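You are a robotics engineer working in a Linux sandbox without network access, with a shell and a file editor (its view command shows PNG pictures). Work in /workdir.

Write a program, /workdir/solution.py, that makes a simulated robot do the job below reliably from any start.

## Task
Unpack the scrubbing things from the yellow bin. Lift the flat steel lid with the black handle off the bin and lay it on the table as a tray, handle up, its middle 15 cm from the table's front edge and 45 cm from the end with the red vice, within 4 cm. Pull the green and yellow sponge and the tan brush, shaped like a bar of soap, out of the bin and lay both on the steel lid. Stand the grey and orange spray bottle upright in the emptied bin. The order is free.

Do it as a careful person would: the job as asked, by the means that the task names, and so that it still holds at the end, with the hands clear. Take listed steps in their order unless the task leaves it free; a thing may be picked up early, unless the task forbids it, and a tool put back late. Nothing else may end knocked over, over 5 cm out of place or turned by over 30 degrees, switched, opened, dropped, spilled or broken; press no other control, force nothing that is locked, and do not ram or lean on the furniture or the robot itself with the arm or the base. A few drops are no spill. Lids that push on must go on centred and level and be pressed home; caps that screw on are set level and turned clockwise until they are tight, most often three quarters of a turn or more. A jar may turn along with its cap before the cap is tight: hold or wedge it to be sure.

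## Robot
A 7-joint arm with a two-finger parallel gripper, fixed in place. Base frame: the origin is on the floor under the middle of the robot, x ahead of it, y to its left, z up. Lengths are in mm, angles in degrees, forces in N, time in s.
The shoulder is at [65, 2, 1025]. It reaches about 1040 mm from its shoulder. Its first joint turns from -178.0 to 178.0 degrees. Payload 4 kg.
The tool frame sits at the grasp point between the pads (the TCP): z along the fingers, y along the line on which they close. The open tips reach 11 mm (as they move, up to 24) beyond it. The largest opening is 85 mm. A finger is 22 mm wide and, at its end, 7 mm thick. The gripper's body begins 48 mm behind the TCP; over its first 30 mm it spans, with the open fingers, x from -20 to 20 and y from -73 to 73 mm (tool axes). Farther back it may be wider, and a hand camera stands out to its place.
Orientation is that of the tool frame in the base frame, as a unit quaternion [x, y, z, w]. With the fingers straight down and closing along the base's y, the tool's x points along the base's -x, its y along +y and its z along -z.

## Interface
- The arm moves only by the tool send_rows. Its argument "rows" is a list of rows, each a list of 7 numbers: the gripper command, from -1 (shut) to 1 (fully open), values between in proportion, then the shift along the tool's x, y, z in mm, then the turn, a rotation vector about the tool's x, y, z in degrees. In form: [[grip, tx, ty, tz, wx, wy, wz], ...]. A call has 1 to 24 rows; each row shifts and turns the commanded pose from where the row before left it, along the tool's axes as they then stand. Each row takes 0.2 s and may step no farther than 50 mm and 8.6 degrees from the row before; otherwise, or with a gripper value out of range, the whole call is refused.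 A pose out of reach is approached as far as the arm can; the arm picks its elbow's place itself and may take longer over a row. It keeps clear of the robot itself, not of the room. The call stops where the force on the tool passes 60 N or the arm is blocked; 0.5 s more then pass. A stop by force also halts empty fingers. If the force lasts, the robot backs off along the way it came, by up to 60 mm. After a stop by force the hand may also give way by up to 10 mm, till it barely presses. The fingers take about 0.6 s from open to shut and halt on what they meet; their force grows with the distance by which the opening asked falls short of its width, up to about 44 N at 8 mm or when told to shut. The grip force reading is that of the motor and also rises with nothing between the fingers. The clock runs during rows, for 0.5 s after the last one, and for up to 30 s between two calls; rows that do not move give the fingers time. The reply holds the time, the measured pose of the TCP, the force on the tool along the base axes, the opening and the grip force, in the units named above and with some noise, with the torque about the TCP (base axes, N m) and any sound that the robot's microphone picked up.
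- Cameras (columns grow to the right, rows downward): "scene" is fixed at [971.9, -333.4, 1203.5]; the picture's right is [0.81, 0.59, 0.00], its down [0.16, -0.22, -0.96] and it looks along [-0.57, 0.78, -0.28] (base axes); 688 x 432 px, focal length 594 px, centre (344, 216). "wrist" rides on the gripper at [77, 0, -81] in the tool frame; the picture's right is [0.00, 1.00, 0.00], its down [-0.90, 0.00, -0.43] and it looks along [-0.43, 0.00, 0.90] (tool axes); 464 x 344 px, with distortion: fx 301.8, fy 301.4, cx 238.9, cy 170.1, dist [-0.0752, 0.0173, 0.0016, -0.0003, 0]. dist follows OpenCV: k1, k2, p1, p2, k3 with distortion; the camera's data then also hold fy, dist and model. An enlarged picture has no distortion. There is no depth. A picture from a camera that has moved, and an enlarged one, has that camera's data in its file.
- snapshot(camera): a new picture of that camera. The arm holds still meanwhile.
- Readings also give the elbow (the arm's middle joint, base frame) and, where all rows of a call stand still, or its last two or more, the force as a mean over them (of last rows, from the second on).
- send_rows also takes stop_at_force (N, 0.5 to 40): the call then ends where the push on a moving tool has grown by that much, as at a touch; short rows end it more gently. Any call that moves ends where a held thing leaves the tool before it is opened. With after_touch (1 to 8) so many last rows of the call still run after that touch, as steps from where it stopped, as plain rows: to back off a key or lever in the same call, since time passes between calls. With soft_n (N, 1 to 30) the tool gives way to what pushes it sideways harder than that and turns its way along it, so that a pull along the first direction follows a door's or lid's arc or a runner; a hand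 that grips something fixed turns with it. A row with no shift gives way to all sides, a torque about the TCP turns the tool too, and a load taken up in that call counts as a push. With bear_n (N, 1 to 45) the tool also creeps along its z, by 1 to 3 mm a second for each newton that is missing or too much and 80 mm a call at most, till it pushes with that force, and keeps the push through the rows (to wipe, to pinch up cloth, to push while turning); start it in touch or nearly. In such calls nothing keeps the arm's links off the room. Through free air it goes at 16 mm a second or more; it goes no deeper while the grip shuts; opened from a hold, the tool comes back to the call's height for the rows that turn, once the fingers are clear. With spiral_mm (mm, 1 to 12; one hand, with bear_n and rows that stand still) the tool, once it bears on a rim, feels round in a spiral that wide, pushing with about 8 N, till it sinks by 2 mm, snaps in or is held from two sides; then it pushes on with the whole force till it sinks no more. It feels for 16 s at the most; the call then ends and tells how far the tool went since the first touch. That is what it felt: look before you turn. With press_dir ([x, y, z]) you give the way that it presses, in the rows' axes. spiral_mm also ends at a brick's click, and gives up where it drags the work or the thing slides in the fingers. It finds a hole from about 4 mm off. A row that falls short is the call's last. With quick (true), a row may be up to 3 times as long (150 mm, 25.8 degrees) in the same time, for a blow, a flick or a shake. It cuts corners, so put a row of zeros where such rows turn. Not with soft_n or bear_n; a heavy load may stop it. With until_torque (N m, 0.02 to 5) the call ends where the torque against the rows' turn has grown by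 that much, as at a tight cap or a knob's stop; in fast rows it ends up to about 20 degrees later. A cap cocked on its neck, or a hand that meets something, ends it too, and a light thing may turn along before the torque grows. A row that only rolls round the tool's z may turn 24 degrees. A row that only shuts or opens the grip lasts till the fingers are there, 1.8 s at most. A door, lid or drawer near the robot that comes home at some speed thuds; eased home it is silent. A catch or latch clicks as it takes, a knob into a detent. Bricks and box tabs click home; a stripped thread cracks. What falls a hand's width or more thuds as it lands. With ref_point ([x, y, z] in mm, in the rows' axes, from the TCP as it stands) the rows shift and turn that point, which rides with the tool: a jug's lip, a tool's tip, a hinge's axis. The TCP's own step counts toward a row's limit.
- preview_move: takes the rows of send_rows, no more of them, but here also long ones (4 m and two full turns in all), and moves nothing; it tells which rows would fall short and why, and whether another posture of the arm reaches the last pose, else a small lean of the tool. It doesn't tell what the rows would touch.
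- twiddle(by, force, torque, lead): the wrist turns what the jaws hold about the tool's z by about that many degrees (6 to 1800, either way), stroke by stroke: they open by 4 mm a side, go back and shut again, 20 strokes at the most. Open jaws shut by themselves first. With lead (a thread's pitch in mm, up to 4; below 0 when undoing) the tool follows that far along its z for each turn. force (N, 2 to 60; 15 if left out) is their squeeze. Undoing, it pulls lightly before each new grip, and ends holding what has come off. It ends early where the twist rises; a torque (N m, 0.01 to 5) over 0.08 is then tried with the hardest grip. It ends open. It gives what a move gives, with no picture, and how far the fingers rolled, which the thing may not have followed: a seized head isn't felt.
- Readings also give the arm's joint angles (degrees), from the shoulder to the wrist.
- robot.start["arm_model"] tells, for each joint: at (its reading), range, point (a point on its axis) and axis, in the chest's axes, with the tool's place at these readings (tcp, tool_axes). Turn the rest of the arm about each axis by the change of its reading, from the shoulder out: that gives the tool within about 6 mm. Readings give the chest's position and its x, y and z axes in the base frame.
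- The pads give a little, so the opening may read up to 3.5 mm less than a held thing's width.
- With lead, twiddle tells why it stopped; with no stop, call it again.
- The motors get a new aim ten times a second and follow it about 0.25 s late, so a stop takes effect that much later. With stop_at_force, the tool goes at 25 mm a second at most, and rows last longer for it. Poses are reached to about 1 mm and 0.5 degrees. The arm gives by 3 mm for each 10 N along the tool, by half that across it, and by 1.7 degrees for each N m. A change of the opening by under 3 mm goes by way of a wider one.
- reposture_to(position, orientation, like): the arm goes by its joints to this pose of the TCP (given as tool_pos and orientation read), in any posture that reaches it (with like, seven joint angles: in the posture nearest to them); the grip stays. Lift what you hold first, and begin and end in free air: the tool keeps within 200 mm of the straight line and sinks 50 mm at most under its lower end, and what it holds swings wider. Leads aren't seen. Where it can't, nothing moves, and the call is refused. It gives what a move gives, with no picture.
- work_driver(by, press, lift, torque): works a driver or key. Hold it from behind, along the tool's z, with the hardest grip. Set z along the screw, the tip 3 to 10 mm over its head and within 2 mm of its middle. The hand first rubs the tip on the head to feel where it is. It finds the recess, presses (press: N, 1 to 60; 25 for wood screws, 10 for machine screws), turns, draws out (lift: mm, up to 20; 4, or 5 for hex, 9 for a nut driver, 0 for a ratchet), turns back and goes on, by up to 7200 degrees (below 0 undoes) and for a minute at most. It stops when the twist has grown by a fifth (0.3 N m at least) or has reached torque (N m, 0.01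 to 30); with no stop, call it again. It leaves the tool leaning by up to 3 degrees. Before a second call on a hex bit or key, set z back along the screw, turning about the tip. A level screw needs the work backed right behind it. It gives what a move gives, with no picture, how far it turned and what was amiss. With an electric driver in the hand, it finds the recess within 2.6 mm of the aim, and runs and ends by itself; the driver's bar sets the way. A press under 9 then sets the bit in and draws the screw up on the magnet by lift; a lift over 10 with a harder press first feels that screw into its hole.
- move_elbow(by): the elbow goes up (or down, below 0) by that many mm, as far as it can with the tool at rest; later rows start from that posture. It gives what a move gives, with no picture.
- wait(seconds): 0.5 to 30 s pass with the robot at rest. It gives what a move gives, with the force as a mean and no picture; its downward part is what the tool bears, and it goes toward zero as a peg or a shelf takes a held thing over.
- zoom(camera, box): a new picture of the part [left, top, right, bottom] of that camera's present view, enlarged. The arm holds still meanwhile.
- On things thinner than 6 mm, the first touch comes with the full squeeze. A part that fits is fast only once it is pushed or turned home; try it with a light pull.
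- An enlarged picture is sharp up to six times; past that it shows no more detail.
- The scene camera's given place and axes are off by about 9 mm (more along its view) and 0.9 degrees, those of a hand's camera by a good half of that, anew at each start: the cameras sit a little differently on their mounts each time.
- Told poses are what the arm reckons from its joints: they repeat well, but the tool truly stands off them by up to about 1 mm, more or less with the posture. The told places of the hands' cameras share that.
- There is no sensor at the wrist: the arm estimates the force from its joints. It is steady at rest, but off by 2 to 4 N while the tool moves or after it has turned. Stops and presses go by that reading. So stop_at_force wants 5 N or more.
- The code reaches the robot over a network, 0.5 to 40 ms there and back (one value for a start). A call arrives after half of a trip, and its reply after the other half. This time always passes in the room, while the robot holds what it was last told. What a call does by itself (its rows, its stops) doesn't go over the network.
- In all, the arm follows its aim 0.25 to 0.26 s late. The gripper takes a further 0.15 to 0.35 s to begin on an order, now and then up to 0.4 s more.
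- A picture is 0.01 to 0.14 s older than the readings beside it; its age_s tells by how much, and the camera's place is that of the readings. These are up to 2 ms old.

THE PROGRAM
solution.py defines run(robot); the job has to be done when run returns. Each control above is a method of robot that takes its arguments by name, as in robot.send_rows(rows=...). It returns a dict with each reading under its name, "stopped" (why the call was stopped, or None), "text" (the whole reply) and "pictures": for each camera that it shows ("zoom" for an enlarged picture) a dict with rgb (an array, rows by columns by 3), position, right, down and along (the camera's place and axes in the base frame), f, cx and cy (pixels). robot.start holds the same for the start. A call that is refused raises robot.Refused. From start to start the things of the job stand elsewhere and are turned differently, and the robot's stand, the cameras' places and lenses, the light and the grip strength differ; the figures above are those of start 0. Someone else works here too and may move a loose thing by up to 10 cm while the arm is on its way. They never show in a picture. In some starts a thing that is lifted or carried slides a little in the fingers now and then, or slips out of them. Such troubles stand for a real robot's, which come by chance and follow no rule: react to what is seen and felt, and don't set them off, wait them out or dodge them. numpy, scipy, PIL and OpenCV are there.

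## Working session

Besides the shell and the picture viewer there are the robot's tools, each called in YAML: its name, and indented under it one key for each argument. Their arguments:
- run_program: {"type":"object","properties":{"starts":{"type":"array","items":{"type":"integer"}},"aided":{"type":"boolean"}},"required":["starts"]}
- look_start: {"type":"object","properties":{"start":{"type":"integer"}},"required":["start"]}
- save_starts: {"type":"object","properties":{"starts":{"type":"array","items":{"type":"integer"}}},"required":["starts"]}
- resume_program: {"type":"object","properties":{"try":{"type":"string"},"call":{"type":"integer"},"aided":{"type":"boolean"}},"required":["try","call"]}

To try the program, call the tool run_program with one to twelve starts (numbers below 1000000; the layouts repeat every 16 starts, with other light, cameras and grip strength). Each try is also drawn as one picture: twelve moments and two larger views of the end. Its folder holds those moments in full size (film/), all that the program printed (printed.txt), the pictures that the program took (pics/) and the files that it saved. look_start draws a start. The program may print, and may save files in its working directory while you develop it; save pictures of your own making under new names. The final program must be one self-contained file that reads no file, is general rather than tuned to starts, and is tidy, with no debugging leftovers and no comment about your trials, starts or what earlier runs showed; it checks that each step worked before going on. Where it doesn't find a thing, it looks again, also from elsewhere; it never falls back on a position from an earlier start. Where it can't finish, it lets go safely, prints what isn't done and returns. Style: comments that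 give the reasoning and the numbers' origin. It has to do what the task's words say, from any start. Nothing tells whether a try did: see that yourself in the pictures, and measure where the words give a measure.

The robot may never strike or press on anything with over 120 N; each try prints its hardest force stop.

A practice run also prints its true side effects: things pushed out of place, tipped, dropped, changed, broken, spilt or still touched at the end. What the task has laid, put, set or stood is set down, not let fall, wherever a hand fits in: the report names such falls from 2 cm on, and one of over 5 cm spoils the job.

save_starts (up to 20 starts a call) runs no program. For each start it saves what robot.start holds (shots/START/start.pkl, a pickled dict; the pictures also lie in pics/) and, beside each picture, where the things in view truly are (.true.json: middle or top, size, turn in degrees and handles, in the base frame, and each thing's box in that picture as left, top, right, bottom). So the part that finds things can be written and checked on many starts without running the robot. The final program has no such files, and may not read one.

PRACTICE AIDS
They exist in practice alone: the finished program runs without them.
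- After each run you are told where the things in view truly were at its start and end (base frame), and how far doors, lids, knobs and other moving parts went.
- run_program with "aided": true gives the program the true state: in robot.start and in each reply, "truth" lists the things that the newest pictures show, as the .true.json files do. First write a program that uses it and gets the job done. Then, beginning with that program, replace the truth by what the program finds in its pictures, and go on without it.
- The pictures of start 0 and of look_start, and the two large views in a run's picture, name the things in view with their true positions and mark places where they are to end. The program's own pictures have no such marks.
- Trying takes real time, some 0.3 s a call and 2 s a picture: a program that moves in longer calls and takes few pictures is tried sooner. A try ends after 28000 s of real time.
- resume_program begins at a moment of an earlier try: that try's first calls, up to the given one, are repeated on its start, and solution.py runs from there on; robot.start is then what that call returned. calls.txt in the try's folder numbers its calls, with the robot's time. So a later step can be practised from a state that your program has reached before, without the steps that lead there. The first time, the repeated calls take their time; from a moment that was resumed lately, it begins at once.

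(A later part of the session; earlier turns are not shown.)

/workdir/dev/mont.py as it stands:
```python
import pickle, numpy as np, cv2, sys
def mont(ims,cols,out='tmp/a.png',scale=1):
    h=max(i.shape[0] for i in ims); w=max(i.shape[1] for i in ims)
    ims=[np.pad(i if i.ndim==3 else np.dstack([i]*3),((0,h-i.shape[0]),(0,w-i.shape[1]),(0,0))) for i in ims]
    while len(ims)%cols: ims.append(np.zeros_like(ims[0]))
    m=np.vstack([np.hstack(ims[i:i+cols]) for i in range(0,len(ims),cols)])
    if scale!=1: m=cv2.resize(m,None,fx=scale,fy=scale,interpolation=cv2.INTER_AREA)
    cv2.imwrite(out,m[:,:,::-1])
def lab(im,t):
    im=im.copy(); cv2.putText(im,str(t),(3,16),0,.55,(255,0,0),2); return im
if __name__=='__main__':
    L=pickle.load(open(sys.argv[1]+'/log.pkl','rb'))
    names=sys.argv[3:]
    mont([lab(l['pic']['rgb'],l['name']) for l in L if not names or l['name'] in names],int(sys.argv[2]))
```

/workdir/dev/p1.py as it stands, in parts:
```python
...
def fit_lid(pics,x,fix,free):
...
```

```bash
cd /workdir; cat solution.py | sed -n 1,40p; echo ......; sed -n '/^class Job/,$p' solution.py | tail -80; python3 dev/mont.py runs/008_start2 4
```

```text
import pickle
from collections import namedtuple
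import numpy as np, cv2
from scipy.spatial.transform import Rotation

UP = np.array([0., 0., 1.])
Block = namedtuple('Block', 'xy yaw length width top')
Pose = namedtuple('Pose', 'p yaw lean roll', defaults=(0,))

def wrap(a): return (a + 180) % 360 - 180
def heading(a): return np.array([np.cos(np.radians(a)), np.sin(np.radians(a))])
def bearing(v): return np.degrees(np.arctan2(v[1], v[0]))
def turn2(a):
    c, s = heading(a)
    return np.array([[c, -s], [s, c]])
def tool_axes(yaw, lean, roll=0):
    return Rotation.from_euler('ZXY', [yaw, 180 + roll, lean], degrees=True).as_matrix()
def tip_reach(w): return 24 - 13 * (w / 85) ** 2.4
def polyline(corners, gap=5):
    c = np.array(corners, float)
    return np.vstack([np.linspace(a, b, int(np.linalg.norm(b - a) / gap) + 2) for a, b in zip(c, c[1:])])
def hand_points(w):
    t, h = tip_reach(w), w / 2
    pts = []
    for s in (-1, 1):
        for x in (-11, 0, 11):
            pts += [(x, s * y, z) for y, z in polyline([(h, t), (h + 7, t), (h + 13, t - 20), (h + 13, t - 36)])]
        for x in (-18, 0, 18):
            pts += [(x, s * y, z) for y, z in polyline([(h + 13, t - 36), (h + 31, t - 42), (68, -78), (68, -88)])]
        for o, y in (([(38, -112), (66, -91), (90, -80), (99, -104)], 13), ([(-36, -82), (-56, -82), (-56, -122)], 18),
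                     ([(38, -140), (76, -140), (76, -165)], 45)):
            pts += [(x, s * y, z) for x, z in polyline(o)]
    for z in range(-100, -320, -35):
        pts += [(*(heading(a) * (39 if z > -170 else 47)), z) for a in range(0, 360, 30)]
    return np.array(pts)
def gaps(points, b):
    q = np.abs((points[..., :2] - b.xy) @ turn2(b.yaw)) - (b.length / 2, b.width / 2)
    q = np.concatenate([q, points[..., 2:] - b.top], -1)
    return np.linalg.norm(np.maximum(q, 0), axis=-1) + np.minimum(q.max(-1), 0)
def clearance(points, blocks):
......
            if stopped: raise Setback(stopped)
            stopped = arm.move(p._replace(p=p.p - 6 * UP), 20, stop_at_force=6)
            if arm.state['gripper_width'] < w0 - 1.5 and name != 'sponge': print('WIDTH CHANGED')
            print('set down off by', arm.p - p.p)
            arm.open_to(w)
            arm.move(arm.pose._replace(p=arm.p + (55 if name == 'bottle' else rise) * UP), 120)
        finally:
            self.load = None
            self.truth(name)
    def run(self):
        arm = self.arm
        lid = self.truth('lid'); self.truth('bottle'); self.truth('bin')
        arm.move(arm.pose._replace(p=np.r_[arm.p[:2], max(arm.p[2], 1130)]))
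        c = np.r_[lid.xy, 888]
        self.look('cal0', c, 420)
        self.look('cal1', c, 380, 90, -20)
        self.look('cal2', c, 380, 0, 25)
        self.look('cal3', c, 380, -90, -20)
        b = self.truth('bottle')
        self.look('bottle0', np.r_[b.xy, 900], 400, 0, 25)
        self.look('edge0', np.r_[(-330 * heading(-45) + 520 * heading(45)), 760], 520)
        self.look('end0', np.r_[(-730 * heading(-45) + 640 * heading(45)), 760], 650, 0, 30)
        self.along = -45
        if 'table front strip' in arm.truth: self.goal = np.array(arm.truth['table front strip']['top'][:2]) + (155 - 445, 622 - 304)
        elif 'vice jaw' in arm.truth: self.goal = np.array(arm.truth['vice jaw']['centre'][:2]) + (361, -148)
        else: print(arm.truth); raise RuntimeError('no ref')
        for name in ('lid', 'brush', 'sponge', 'bottle'):
            for k in range(3):
                try:
                    if name == 'lid':
                        b = self.truth('lid'); self.look('look_lid', np.r_[b.xy, b.top], 330)
                    elif name == 'bottle':
                        self.look('look_bin', np.r_[self.truth('bin').xy, 830], 380); self.truth('bin')
                        b = self.truth('bottle'); self.look('look_bottle', np.r_[b.xy, 930], 280, 0, 30)
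                    else:
                        self.look('look_bin', np.r_[self.truth('bin').xy, 830], 380); self.truth('bin'); self.truth('sponge'); self.truth('brush'); self.truth('lid')
                    self.truth(name)
                    self.transfer(name)
                    if name in ('lid', 'sponge'):
                        self.look('look_tray', np.r_[self.truth('lid').xy, 770], 380)
                    break
                except Setback as e:
                    print('SETBACK', name, e)
                    arm.picture('setback'); arm.picture('setback_scene', 'scene')
                    arm.move(self.pulled_in(arm.pose, 1000), 100)
        self.look('final', np.r_[self.truth('bin').xy, 900], 380, 0, 15)
        print('goal', self.goal)
        for n in ('lid', 'sponge', 'brush', 'bottle', 'bin'): print(n, self.truth(n))


def run(robot):
    import sys; sys.stdout = open('out.txt', 'w', buffering=1)
    np.set_printoptions(precision=1, suppress=True)
    job = Job(robot); arm = job.arm
    arm.picture('a')
    for name, dy, push, yaw in (('brush', 0, 1, 90), ('brush', -47, 0, 90), ('brush', 0, 2, 90), ('brush', -30, -1, 90)):
        c = job.truth('bin')
        b = job.truth(name); q = turn2(c.yaw).T @ (b.xy - c.xy); print(name, 'local', q, 'to', dy)
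        to = local(c, q[0], dy)
        o = []
        for lean in (-10, 0, 10):
            for roll in (-20, -15, -10, 0, 10, 15, 20):
                R = tool_axes(c.yaw + yaw, lean, roll)
                g = Pose(np.r_[b.xy, b.top + 7 * abs(np.sin(np.radians(roll))) + 11 * abs(np.sin(np.radians(lean)))] - 24 * R[:, 2], c.yaw + yaw, lean, roll)
                gap = min(clearance(job.points(g, hand_points(0)) + np.r_[d, 0], bin_walls(c)) for d in (0 * to, to - b.xy))
                o.append((min(gap, 8) - abs(lean) / 20 - abs(roll) / 20, gap, g))
        _, gap, g = max(o, key=lambda k: k[0]); print('gap', gap, g)
        arm.move(g._replace(p=g.p + 130 * UP)); arm.open_to(0)
        arm.move(g._replace(p=g.p + 12 * UP), 100)
        arm.move(g._replace(p=g.p - 10 * UP), 15, stop_at_force=5)
        z = arm.p[2] - push
        if push >= 0:
            arm.move(g._replace(p=np.r_[g.p[:2], z]), 15)
            arm.move(g._replace(p=np.r_[g.p[:2] + to - b.xy, z]), 25)
        else:
            arm.move(g._replace(p=np.r_[g.p[:2] + to - b.xy, arm.p[2]]), 15, bear_n=4, press_dir=[float(x) for x in -arm.axes[2]])
        arm.move(arm.pose._replace(p=arm.p + 130 * UP), 120)
        arm.picture(name)
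        b = job.truth(name); print('   now', turn2(c.yaw).T @ (b.xy - c.xy), wrap(b.yaw - c.yaw), 'bin', job.truth('bin').xy - c.xy)
    pickle.dump(arm.log, open('log.pkl', 'wb'))
```

View /workdir/tmp/a.png

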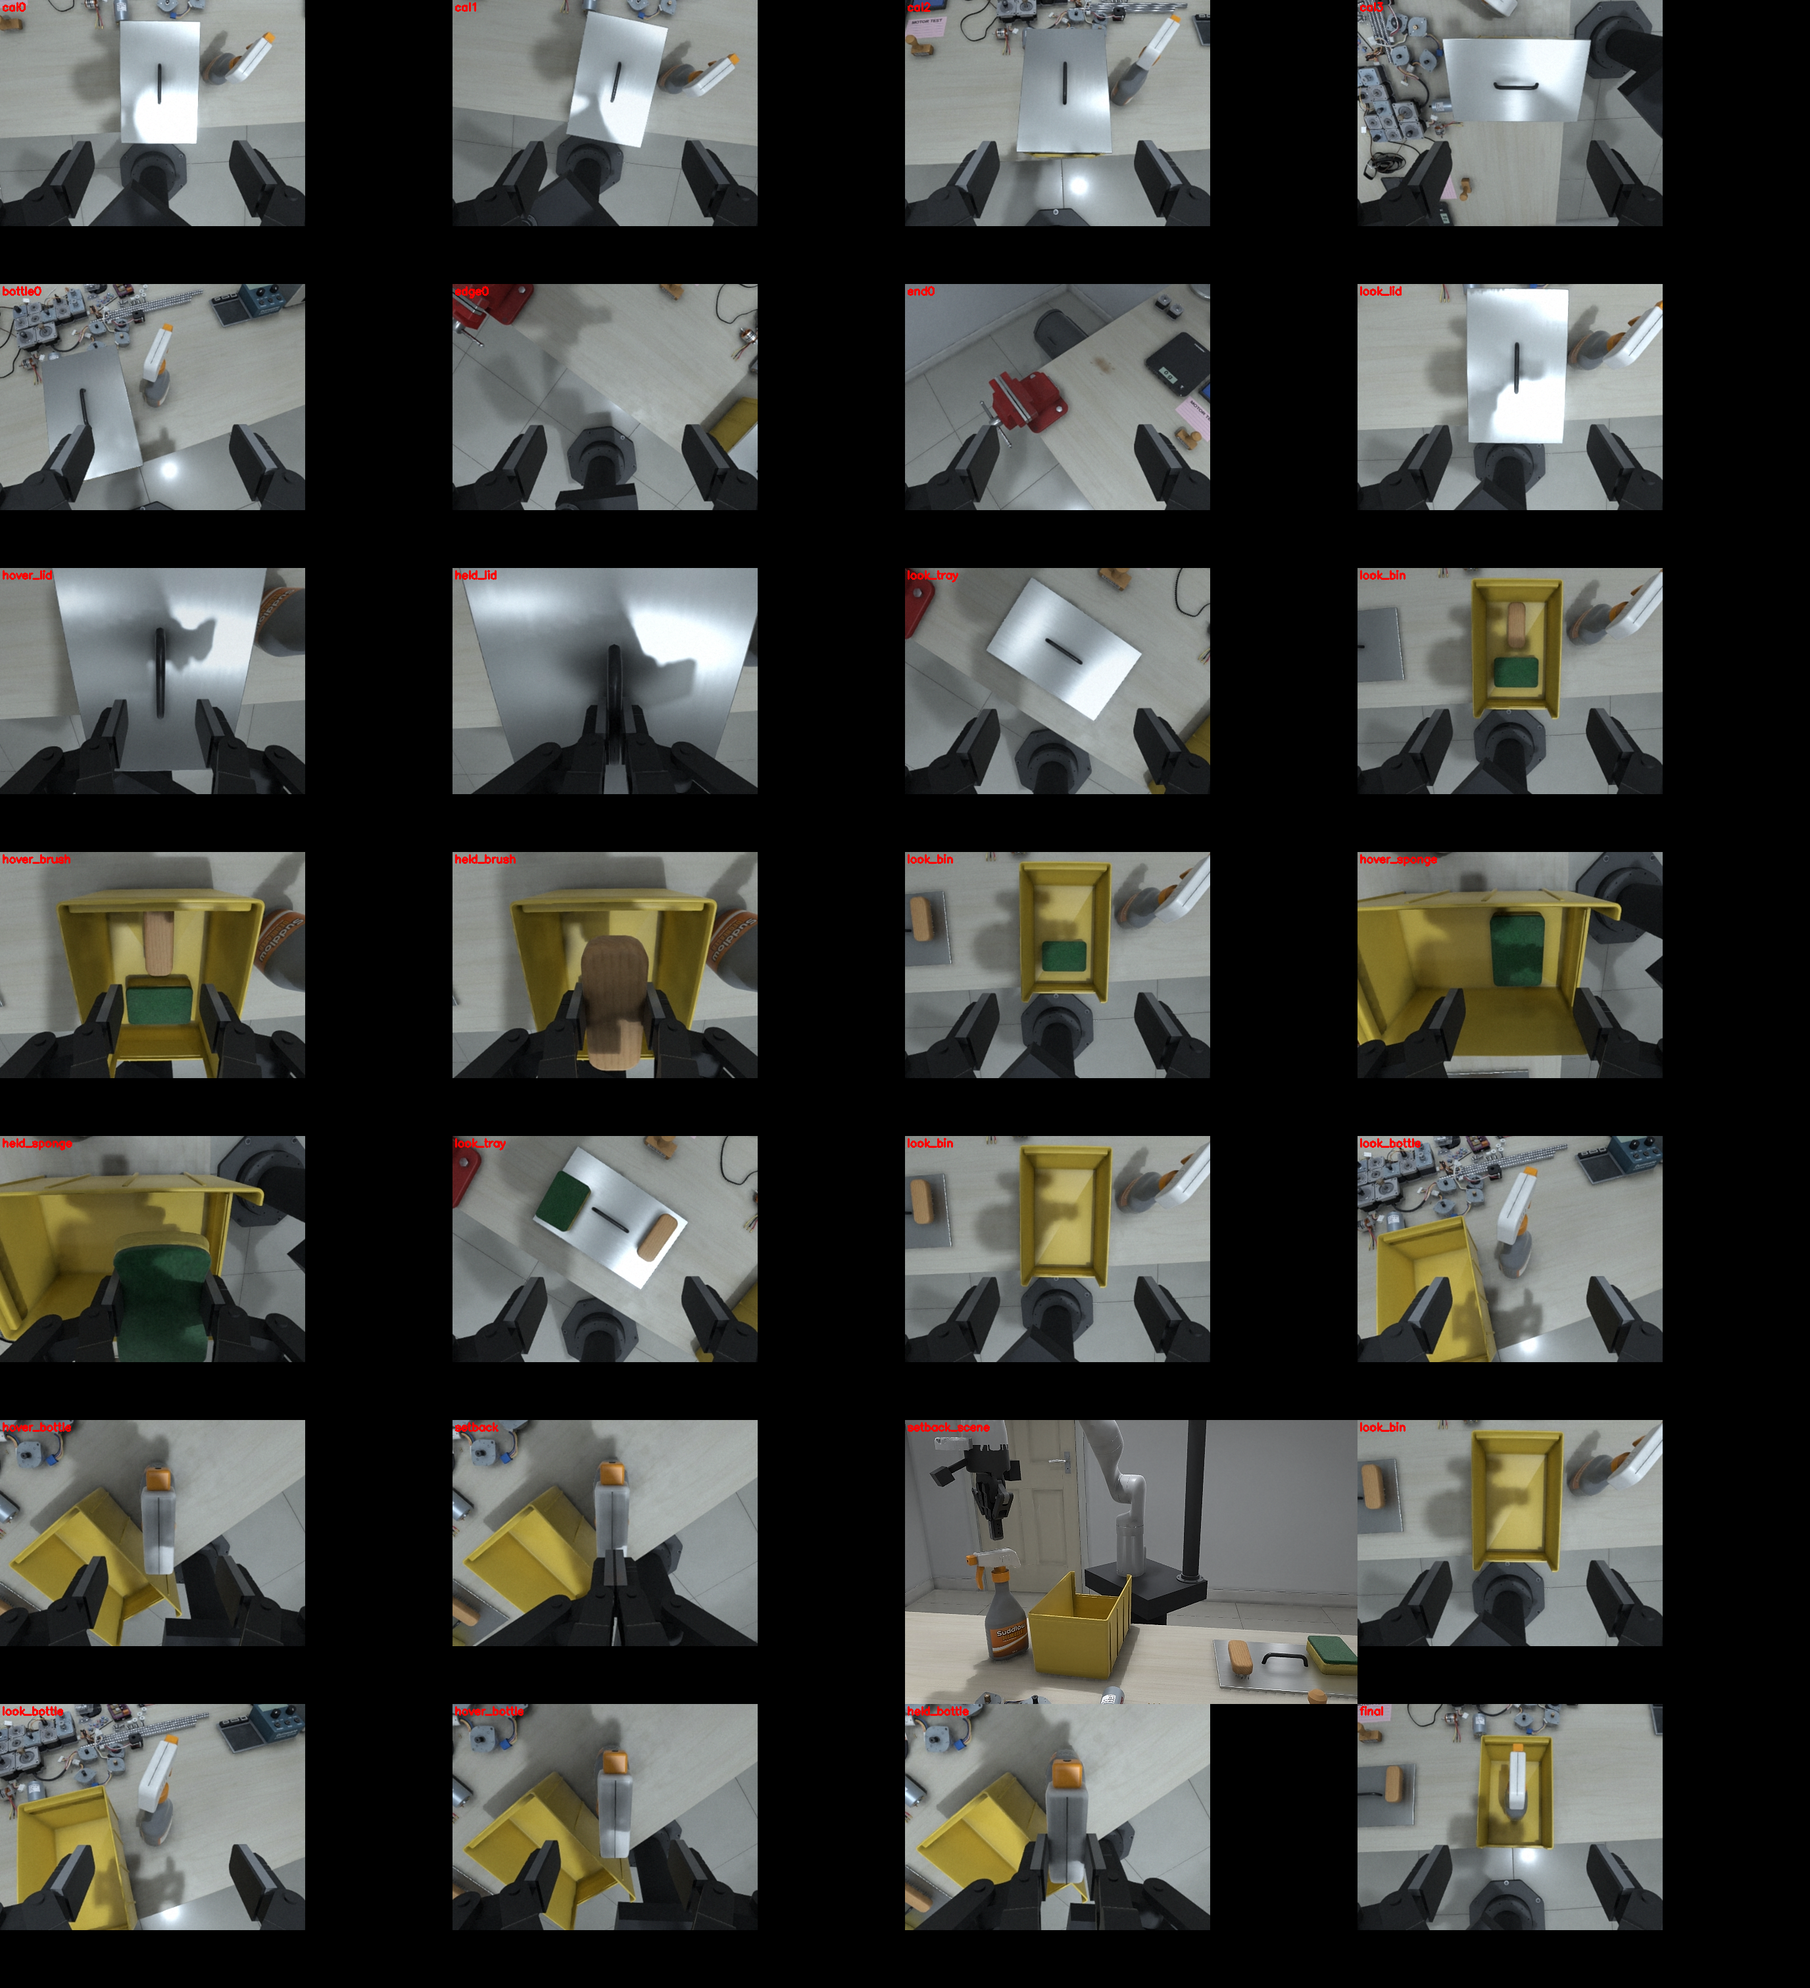

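View /workdir/start0/pics/000_scene.png

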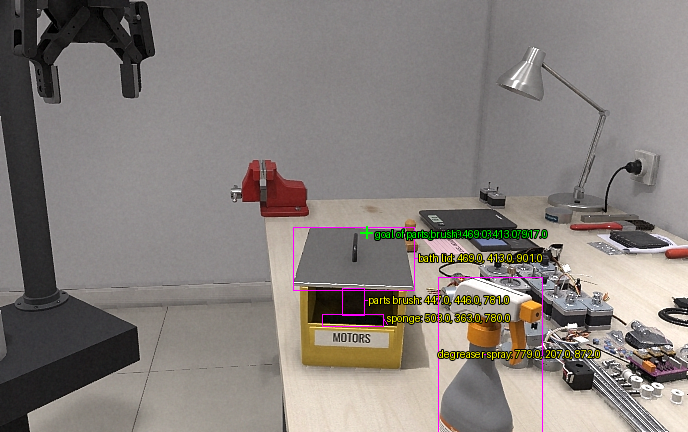

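```bash
cd /workdir; cat > tmp/m16.py <<'E'
import pickle,sys,json,glob,numpy as np
sys.path.insert(0,'dev')
from mont import *
ims=[]
for k in range(16):
    s=pickle.load(open(f'shots/{k}/start.pkl','rb'))
    ims.append(lab(s['pictures']['scene']['rgb'],k))
    T={}
    for f in glob.glob(f'shots/{k}/**/*.true.json',recursive=True):
        j=json.load(open(f))
        for t in (j if isinstance(j,list) else j.get('things',[])): T[t['name']]=t
    print(k,np.round(s['tool_pos']),np.round(s['pictures']['scene']['position']),{n:(T[n].get('centre'),T[n].get('yaw')) for n in ('bath lid','degreaser spray') if n in T})
mont(ims,4,scale=0.66)
E
python3 tmp/m16.py; ls shots/0 shots/0/*
```

```text
0 [ 373.   45. 1156.] [ 972. -333. 1204.] {'bath lid': ([469.0, 413.0, 901.0], -56.0), 'degreaser spray': ([779.0, 207.0, 872.0], 163.0)}
1 [ 362.  284. 1104.] [ 708. 1033. 1085.] {'bath lid': ([318.0, 466.0, 901.0], -137.0), 'degreaser spray': ([562.0, 306.0, 872.0], 11.0)}
2 [ 374.   41. 1152.] [ 820. 1006. 1210.] {'bath lid': ([459.0, 362.0, 901.0], -139.0), 'degreaser spray': ([596.0, 273.0, 872.0], -175.0)}
3 [  84.  367. 1164.] [  45. 1041. 1309.] {'bath lid': ([535.0, 384.0, 901.0], 137.0), 'degreaser spray': ([751.0, 57.0, 872.0], -135.0)}
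4 [ 364.   97. 1158.] [ 375. -368. 1272.] {'bath lid': ([512.0, 428.0, 901.0], -124.0), 'degreaser spray': ([711.0, 265.0, 872.0], -146.0)}
5 [ 375.   35. 1139.] [1004. -405. 1220.] {'bath lid': ([486.0, 358.0, 901.0], -41.0), 'degreaser spray': ([799.0, 93.0, 872.0], 172.0)}
6 [  91.  365. 1132.] [-108.  964. 1278.] {'bath lid': ([334.0, 475.0, 901.0], -126.0), 'degreaser spray': ([805.0, 131.0, 872.0], -162.0)}
7 [ 255.  277. 1113.] [1127.  451. 1224.] {'bath lid': ([365.0, 314.0, 901.0], 32.0), 'degreaser spray': ([628.0, 100.0, 872.0], 108.0)}
8 [ 369.  275. 1141.] [1272.  -92. 1175.] {'bath lid': ([509.0, 270.0, 901.0], -34.0), 'degreaser spray': ([814.0, 70.0, 872.0], 161.0)}
9 [  38.  374. 1148.] [1384. -196. 1375.] {'bath lid': ([393.0, 340.0, 901.0], -39.0), 'degreaser spray': ([611.0, 59.0, 872.0], 143.0)}
10 [  33.  375. 1079.] [1474.  191. 1166.] {'bath lid': ([369.0, 404.0, 901.0], -19.0), 'degreaser spray': ([627.0, 230.0, 872.0], -141.0)}
11 [ 338.  304. 1085.] [-503. 1185. 1354.] {'bath lid': ([434.0, 280.0, 901.0], 142.0), 'degreaser spray': ([663.0, 159.0, 872.0], -53.0)}
12 [ 121.  444. 1074.] [-564.  947. 1283.] {'bath lid': ([387.0, 334.0, 901.0], 142.0), 'degreaser spray': ([580.0, 64.0, 872.0], 147.0)}
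13 [ 401.  225. 1157.] [ 791. -346. 1244.] {'bath lid': ([425.0, 480.0, 901.0], -48.0), 'degreaser spray': ([674.0, 182.0, 872.0], -164.0)}
14 [ 526.  137. 1076.] [-676.  901. 1308.] {'bath lid': ([363.0, 408.0, 901.0], 162.0), 'degreaser spray': ([599.0, 123.0, 872.0], -143.0)}
15 [ 212.  311. 1110.] [1302.  -58. 1301.] {'bath lid': ([395.0, 503.0, 901.0], -36.0), 'degreaser spray': ([493.0, 218.0, 872.0], 61.0)}
shots/0/start.pkl

shots/0:
pics
start.pkl

shots/0/pics:
000_scene.json
000_scene.png
000_scene.true.json
000_wrist.json
000_wrist.png
000_wrist.true.json
```

View /workdir/tmp/a.png

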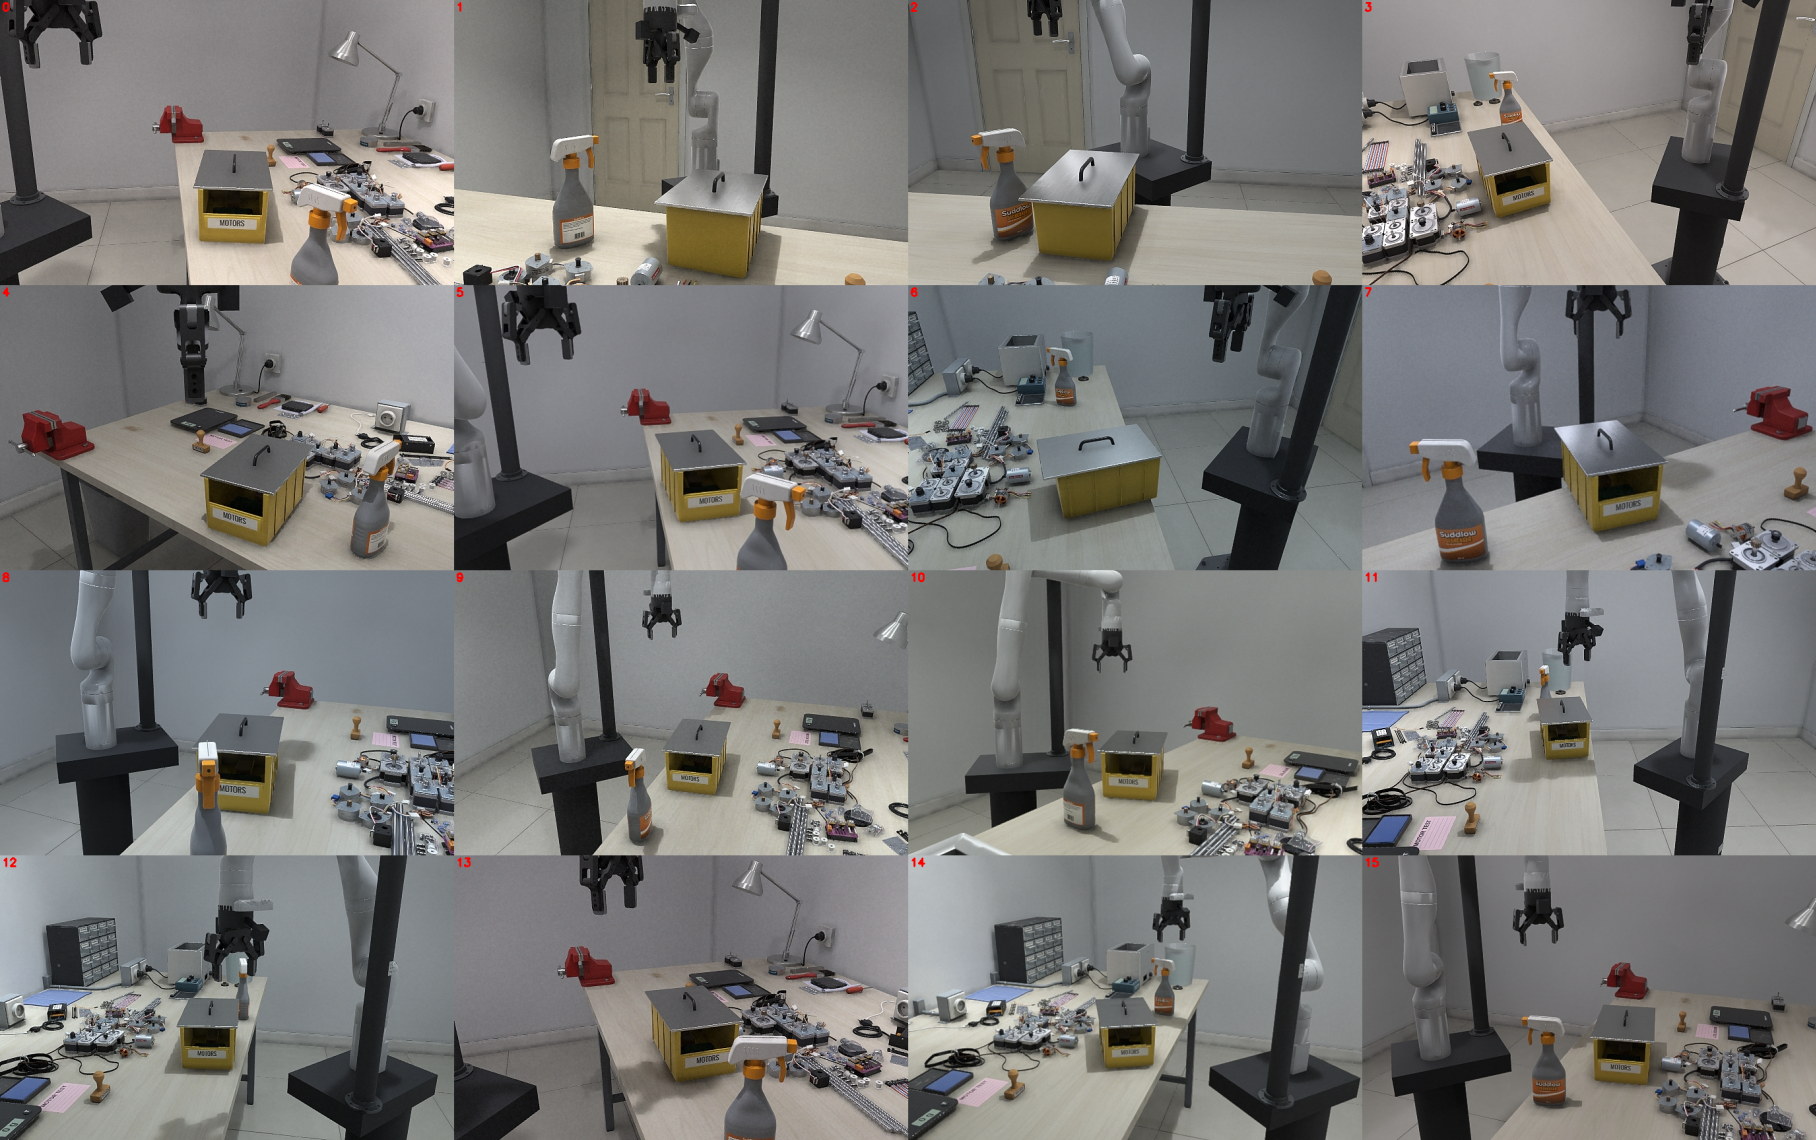

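```bash
cd /workdir; cat > dev/v1.py <<'E'
from collections import namedtuple
import cv2
import numpy as np
from scipy.optimize import least_squares
from scipy.spatial.transform import Rotation

UP = np.array([0., 0., 1.])
TABLE = 760
Place = namedtuple('Place', 'xy z yaw')

def wrap(a): return (a + 180) % 360 - 180
def heading(a): return np.array([np.cos(np.radians(a)), np.sin(np.radians(a))])
def bearing(v): return np.degrees(np.arctan2(v[1], v[0]))
def spin(yaw):
    c, s = heading(yaw)
    return np.array([[c, -s, 0], [s, c, 0], [0, 0, 1]])
def to_world(place, points): return np.asarray(points) @ spin(place.yaw).T + (*place.xy, place.z)
def to_local(place, points): return (np.asarray(points) - (*place.xy, place.z)) @ spin(place.yaw)
def tip_reach(w): return 24 - 13 * (w / 85) ** 2.4

def prism(x0, x1, width, z0, z1, radius=0, y=0):
    arc = np.array([heading(a) for a in range(0, 360, 30)]) if radius else np.zeros((1, 2))
    xy = np.vstack([(x, y + s * (width / 2 - radius)) + radius * arc for x in (x0 + radius, x1 - radius) for s in (-1, 1)])
    xy = cv2.convexHull(xy.astype('f4'))[:, 0]
    return np.vstack([np.c_[xy, np.full(len(xy), z)] for z in (z0, z1)])

Look = namedtuple('Look', 'colour parts covers mark period')
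LOOKS = {
    'lid': Look('black', [prism(-38, 38, 10, 21, 31, 4), prism(-43, -33, 10, 3, 26, 4), prism(33, 43, 10, 3, 26, 4)], [], (0, 0, 22), 180),
    'bin': Look('yellow', [prism(-113, 114, 142, 0, 69), prism(-117, -101, 146, 69, 125), prism(-117, 116, 4, 69, 125, y=71), prism(-117, 116, 4, 69, 125, y=-71)], [], (0, 0, 100), 360),
    'brush': Look('tan', [prism(-47.5, 47.5, 36, 20, 32, 12)], [], (0, 0, 28), 180),
    'sponge': Look('green', [prism(-45, 45, 60, 25, 31, 8)], [], (0, 0, 28), 180),
    'bottle': Look('orange', [prism(-17, 17, 34, 163, 183, 16), prism(42, 56.5, 17, 203, 221), prism(33, 44, 12, 157, 194)],
                   [prism(-38, 42, 26, 196, 224, 4), prism(-11, 11, 22, 183, 194, 10)], (0, 0, 173), 360),
}

class Picture:
    def __init__(self, shot, cast, mount=np.zeros(6)):
        self.rgb = (shot['rgb'] / cast / 255).astype('f4')
        self.told = np.array(shot['position'], float), np.array([shot['right'], shot['down'], shot['along']], float).T
        self.lens = np.array([[shot['f'], 0, shot['cx']], [0, shot.get('fy', shot['f']), shot['cy']], [0, 0, 1.]])
        self.dist = np.array(shot.get('dist', np.zeros(5)), float)
        self.free = np.ones(self.rgb.shape[:2], 'f4')
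        self.colours = {}
        self.remount(mount)
    def remount(self, mount):
        p, R = self.told
        self.p, self.R = p + R @ mount[:3], R @ Rotation.from_rotvec(mount[3:], degrees=True).as_matrix()
    def project(self, points):
        q = (points - self.p) @ self.R
        x, y = (np.clip(q[..., i] / np.maximum(q[..., 2], 1), -1.6, 1.6) for i in (0, 1))
        k1, k2, p1, p2, k3 = self.dist
        r = x * x + y * y
        g = 1 + r * (k1 + r * (k2 + r * k3))
        x, y = x * g + 2 * p1 * x * y + p2 * (r + 2 * x * x), y * g + p1 * (r + 2 * y * y) + 2 * p2 * x * y
        return np.stack([x, y], -1) * self.lens.diagonal()[:2] + self.lens[:2, 2]
    def on_level(self, pixels, z):
        n = cv2.undistortPoints(np.array(pixels, float).reshape(-1, 1, 2), self.lens, self.dist)[:, 0]
        rays = np.c_[n, np.ones(len(n))] @ self.R.T
        return self.p + rays * ((z - self.p[2]) / np.minimum(rays[:, 2:], -1e-3))
    def sample(self, image, points):
        px = self.project(points).astype('f4')
        out = cv2.remap(image, px.reshape(len(px), -1, 2), None, cv2.INTER_LINEAR)
        return out.reshape(px.shape[:-1] + image.shape[2:])
    def hide(self, points):
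        cv2.fillConvexPoly(self.free, cv2.convexHull(self.project(points).astype('i4')), 0)
    def colour(self, name):
        if name not in self.colours:
            h, s, v = cv2.split(cv2.cvtColor(cv2.GaussianBlur(self.rgb, (0, 0), 0.8), cv2.COLOR_RGB2HSV))
            if name == 'black':
                around = cv2.morphologyEx(v, cv2.MORPH_CLOSE, np.ones((41, 41)))
                e = (0.6 - v / (around + 1e-3)) / 0.15
            else:
                hue, spread, pale, deep = COLOURS[name]
                e = np.min([(spread - abs(wrap(h - hue))) / 4, (s - pale) / 0.1, (deep - s) / 0.1, (v - 0.06) / 0.04], 0)
            self.colours[name] = np.clip(e, -1, 1).astype('f4')
        return self.colours[name]
    def blobs(self, colour, z):
        n, _, stats, middles = cv2.connectedComponentsWithStats((self.colour(colour) * self.free > 0).astype('u1'))
        if n < 2: return []
        points = self.on_level(middles[1:], z)
        areas = stats[1:, 4] * ((points - self.p) @ self.R[:, 2] / self.lens[0, 0]) ** 2
        return [(areas[i], points[i, :2]) for i in np.argsort(-areas)]
    def outline_match(self, look, place, blur):
        solids = [(to_world(place, part), shade) for parts, shade in ((look.parts, 255), (look.covers, 0)) for part in parts]
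        solids.sort(key=lambda s: -np.linalg.norm(s[0].mean(0) - self.p))
        drawn = [(self.project(points), shade) for points, shade in solids]
        pixels = np.vstack([px for px, _ in drawn])
        x0, y0 = np.maximum(pixels.min(0).astype(int) - 2 * blur, 0)
        x1, y1 = np.minimum(pixels.max(0).astype(int) + 2 * blur, self.free.shape[::-1])
        if min(x1 - x0, y1 - y0) < 4: return 0, 0, 0
        mask = np.zeros((y1 - y0, x1 - x0), 'u1')
        for px, shade in drawn:
            cv2.fillConvexPoly(mask, cv2.convexHull(((px - (x0, y0)) * 16).astype('i4')), shade, cv2.LINE_AA, 4)
        mask = mask.astype('f4') / 255
        band = mask - cv2.blur(mask, (2 * blur + 1,) * 2)
        seen = band * self.free[y0:y1, x0:x1]
        return (seen * self.colour(look.colour)[y0:y1, x0:x1]).sum(), abs(seen).sum(), abs(band).sum()

COLOURS = {'yellow': (52, 13, 0.28, 2), 'tan': (26, 13, 0.25, 0.68), 'orange': (28, 14, 0.5, 2), 'green': (135, 45, 0.2, 2), 'red': (0, 14, 0.42, 2)}

def agreement(look, place, pictures, blur=4):
    match, seen, whole = np.sum([p.outline_match(look, place, blur) for p in pictures], 0)
    return match / (max(seen, 0.4 * whole) + 10)

def settle(look, place, pictures, steps=(8, 4, 2, 1, 0.5), turning=True):
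    lever = np.abs(np.vstack(look.parts)[:, 0]).max()
    for step in steps:
        blur = int(max(4, 1.5 * step))
        best = agreement(look, place, pictures, blur)
        for _ in range(12):
            moves = [place._replace(xy=place.xy + step * heading(place.yaw + a)) for a in range(0, 360, 90)]
            if turning: moves += [place._replace(yaw=place.yaw + np.degrees(s * step / lever)) for s in (-1, 1)]
            scores = [agreement(look, m, pictures, blur) for m in moves]
            if max(scores) <= best: break
            best, place = max(scores), moves[np.argmax(scores)]
    return best, place

def matches(name, pictures, near, z, radius):
    look = LOOKS[name]
    seeds = [xy for p in pictures for area, xy in p.blobs(look.colour, z + look.mark[2]) if area > 60 and np.linalg.norm(xy - near) < radius]
    starts = []
    for xy in seeds[:12]:
        turned = [Place(xy, z, yaw) for yaw in range(0, look.period, 15)]
        starts += sorted(((agreement(look, p, pictures, 12), p) for p in turned), key=lambda s: -s[0])[:3]
    starts.sort(key=lambda s: -s[0])
    return sorted((settle(look, p, pictures) for _, p in starts[:8]), key=lambda s: -s[0])

def finger_hulls(width):
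    tip, half = tip_reach(width), width / 2
    return [np.array([(x, s * y, z) for x in (-w, w) for y, z in outline]) for s in (-1, 1)
            for w, outline in ((15, [(half - 4, tip + 4), (half + 11, tip + 4), (half + 17, tip - 20), (half + 17, tip - 42), (half - 4, tip - 42)]),
                               (22, [(half - 4, tip - 34), (half + 35, tip - 36), (72, -70), (8, -70)]))]
E
cat > dev/t1.py <<'E'
import sys,pickle,glob,time
sys.path.insert(0,'dev')
from v1 import *
from mont import *
np.set_printoptions(precision=1,suppress=True,linewidth=200)
TN={'lid': 'bath lid', 'brush': 'parts brush', 'bottle': 'degreaser spray', 'bin': 'parts bin', 'sponge': 'sponge'}
def tplace(T,name):
    t=T.get(TN[name])
    if t is None: return None
    xy=np.array(t['centre'][:2],float)
    if name=='sponge':
        c=np.array(t['corners'])[:,:2]; e=max(c[1]-c[0],c[2]-c[1],key=np.linalg.norm); return Place(xy,t['top_z']-32,bearing(e))
    if name=='bin': return Place(xy,760,t['yaw']-90)
    if name=='bottle': return Place(xy-7*heading(t['yaw']+180),t['foot_top_z'][0],t['yaw']+180)
    return Place(xy,t['foot_top_z'][0],t['yaw'])
def cast_of(shots):
    px=np.vstack([s['rgb'][::4,::4].reshape(-1,3) for s in shots]).astype(float); px=px[(px.min(1)>50)&(px.max(1)<245)]
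    return np.median(px/px[:,1:2],0)
def pic_of(l,cast,mount=np.zeros(6)):
    p=Picture(l['pic'],cast,mount); s=l['last']; R=Rotation.from_quat(s['orientation']).as_matrix()
    for h in finger_hulls(s['gripper_width']): p.hide(s['tool_pos']+h@R.T)
    return p
def draw(p,name,place,col=(255,0,255),im=None,S=2):
    if im is None: im=cv2.resize((np.clip(p.rgb*(0.6+0.4*p.free[...,None]),0,1)*255).astype('u1'),None,fx=S,fy=S,interpolation=cv2.INTER_CUBIC)
    for part in LOOKS[name].parts+LOOKS[name].covers:
        cv2.polylines(im,[cv2.convexHull(((p.project(to_world(place,part))+.5)*S*16-8).astype('i4'))],True,col,1,cv2.LINE_AA,4)
    return im
def load(f):
    import p1
    L=pickle.load(open(f,'rb')); cast=cast_of([l['pic'] for l in L[:7]])
    t=L[0]['truth']['bath lid']; x=np.array([*t['centre'][:2],888,t['yaw']])
    y,e=p1.fit_lid([p1.Picture(l['pic']) for l in L[:4]],x,np.zeros(6),1)
    return L,cast,y[4:]
if __name__=='__main__':
  name=sys.argv[1]; views=sys.argv[2].split(','); ims=[]
  for f in sorted(glob.glob('runs/00[78]_*/log.pkl')):
    L,cast,mount=load(f)
    for l in L:
        if l['name'] not in views: continue
        t=tplace(l['truth'],name)
        if t is None: continue
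        p=pic_of(l,cast,mount); t0=time.time()
        m=matches(name,[p],t.xy,t.z,250)
        if not m: print(f[5:15],l['name'],'none'); continue
        s,q=m[0]; per=LOOKS[name].period
        other=[round(a,2) for a,b in m if np.linalg.norm(b.xy-q.xy)>8 or abs(wrap((b.yaw-q.yaw)*360/per))>20][:1]
        print(f[5:15],l['name'],'score %.2f'%s,other,'err',q.xy-t.xy,'%.1f'%(wrap((q.yaw-t.yaw)*360/per)*per/360),'t %.1f'%(time.time()-t0))
        im=draw(p,name,q); c=(p.project(to_world(q,LOOKS[name].mark))*2).astype(int); H=int(sys.argv[3])
        im=np.pad(im,((H,H),(H,H),(0,0))); c=np.clip(c,0,[927,687]); ims.append(lab(im[c[1]:c[1]+2*H,c[0]:c[0]+2*H],f[9:15]+l['name'][-6:]))
  mont(ims[:int(sys.argv[4])],max(1,1600//(2*H)))
E
python3 dev/t1.py bottle bottle0,look_bottle,final 130 18
```

```text
007_start0 bottle0 score 0.54 [np.float32(0.48)] err [-0.62  0.92] 1.5 t 0.5
007_start0 look_bottle score 0.38 [np.float32(0.23)] err [ -1.75 -27.43] 30.2 t 0.5
007_start0 final score 0.27 [np.float32(0.18)] err [-6.22  7.11] -6.8 t 0.5
008_start1 bottle0 score 0.50 [np.float32(0.19)] err [4.67 1.72] 3.2 t 0.3
008_start1 look_bottle score 0.51 [np.float32(0.33)] err [4.74 1.92] 2.2 t 0.5
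008_start1 look_bottle score 0.52 [np.float32(0.2)] err [4.59 1.74] 2.2 t 0.5
008_start1 look_bottle score 0.52 [np.float32(0.2)] err [4.25 1.93] 2.2 t 0.5
008_start1 final score 0.22 [np.float32(0.2)] err [-30.11 -25.26] 59.3 t 0.2
008_start2 bottle0 score 0.39 [np.float32(0.34)] err [  9.6 -24.6] 27.5 t 0.3
008_start2 look_bottle score 0.42 [np.float32(0.14)] err [  4.29 -11.46] 15.1 t 0.4
008_start2 look_bottle score 0.41 [np.float32(0.2)] err [  4.89 -11.08] 15.1 t 0.4
008_start2 final score 0.61 [np.float32(0.26)] err [1.26 1.68] 0.2 t 0.5
008_start3 bottle0 score 0.29 [np.float32(0.2)] err [-8.28 17.61] -25.1 t 0.5
008_start3 look_bottle score 0.24 [np.float32(0.22)] err [36.36 19.53] 153.8 t 0.7
008_start3 final score 0.14 [np.float32(0.13)] err [63.62 65.03] 126.2 t 0.3
008_start4 bottle0 score 0.13 [np.float32(0.12)] err [87.47 57.16] 141.1 t 0.1
008_start4 look_bottle score 0.45 [np.float32(0.18)] err [-2.84 10.06] -9.1 t 0.2
008_start4 final score 0.16 [np.float32(0.15)] err [55.24 69.56] -145.2 t 0.3
008_start5 bottle0 score 0.19 [np.float32(0.1)] err [108.07 -14.81] 32.8 t 0.1
008_start5 look_bottle score 0.51 [np.float32(0.21)] err [ 5.01 -8.16] 7.0 t 0.2
008_start5 final score 0.25 [np.float32(0.17)] err [-4.07 -9.04] 13.0 t 0.3
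008_start6 bottle0 score 0.19 [np.float32(0.1)] err [101.64  31.24] -36.9 t 0.1
008_start6 look_bottle score 0.59 [np.float32(0.2)] err [ 2.07 -0.56] -0.3 t 0.3
008_start6 final score 0.15 [np.float32(0.1)] err [51.6  73.65] 111.6 t 0.2
```

View /workdir/tmp/a.png

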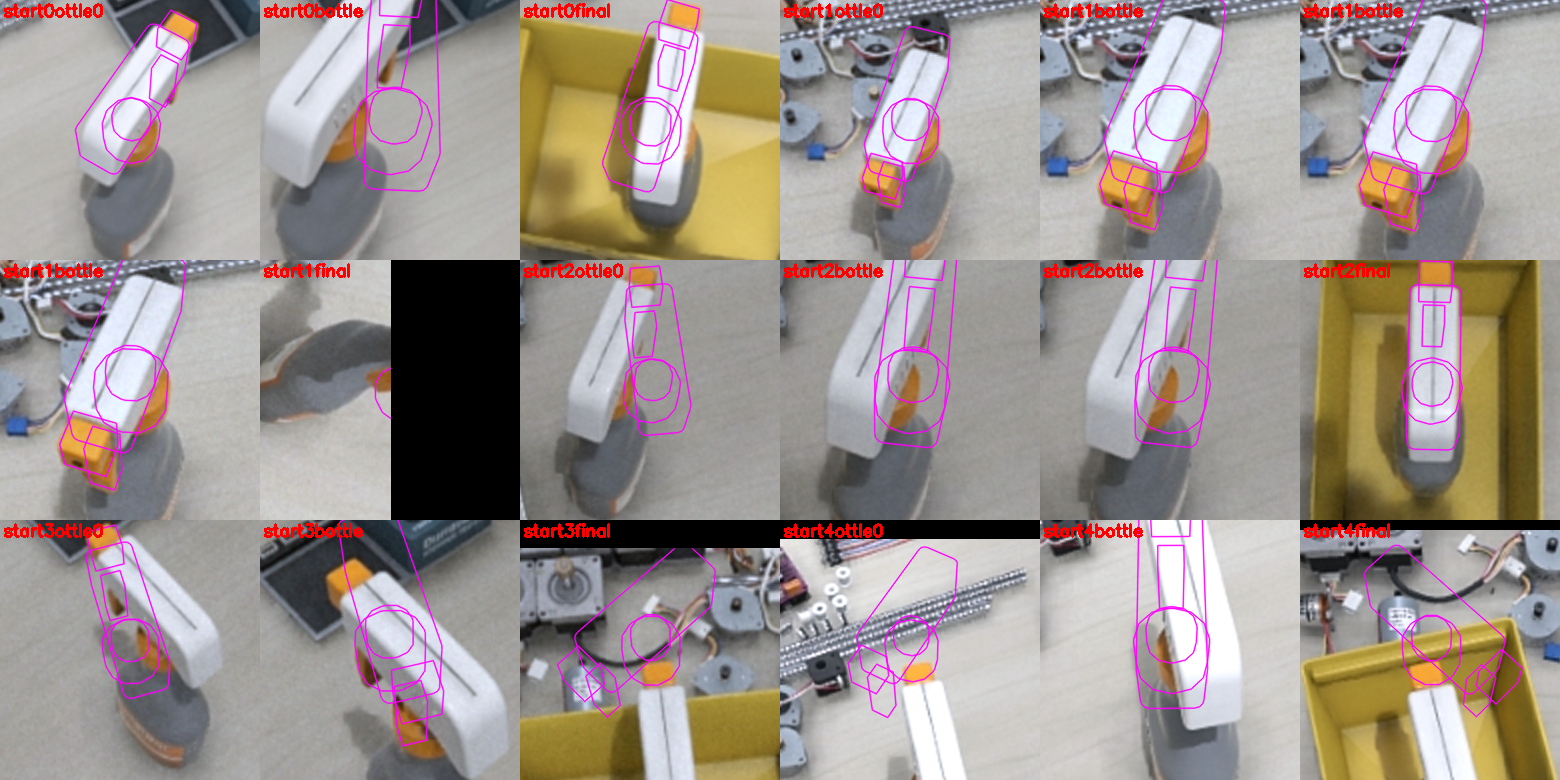

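```bash
cd /workdir; cat > tmp/w.py <<'E'
import sys; sys.path.insert(0,'dev')
from t1 import *
ims=[];b=[];c=[]
for f in sorted(glob.glob('runs/00[78]_*/log.pkl')):
    L,cast,mount=load(f)
    l=[l for l in L if l['name']=='bottle0'][0]; p=pic_of(l,cast,mount); t=tplace(l['truth'],'bottle')
    g=cv2.GaussianBlur(p.rgb,(0,0),1.2); v=g.mean(2); w=(g[...,0]-g[...,2])/(v+.02)
    s=cv2.GaussianBlur(p.rgb,(0,0),1.0); s=np.log(s+.05); ch=[s.mean(2)*1.0,(s[...,0]-s[...,2])*2]
    gx=[cv2.Sobel(k,cv2.CV_32F,1,0)/8 for k in ch]; gy=[cv2.Sobel(k,cv2.CV_32F,0,1)/8 for k in ch]
    m=np.sqrt(sum(x*x+y*y for x,y in zip(gx,gy)))
    x,y=p.project(to_world(t,(0,0,160))).astype(int); sl=np.s_[max(0,y-100):y+100,x-65:x+65]
    up=lambda a:cv2.resize(np.clip(a[sl]*255,0,255).astype('u1'),None,fx=2,fy=2)
    ims.append(up(p.rgb)); b.append(up((w+.05)/.2)); c.append(up(m/.05))
mont(ims+b+c,7)
E
python3 tmp/w.py
```

```text
(no output)
```

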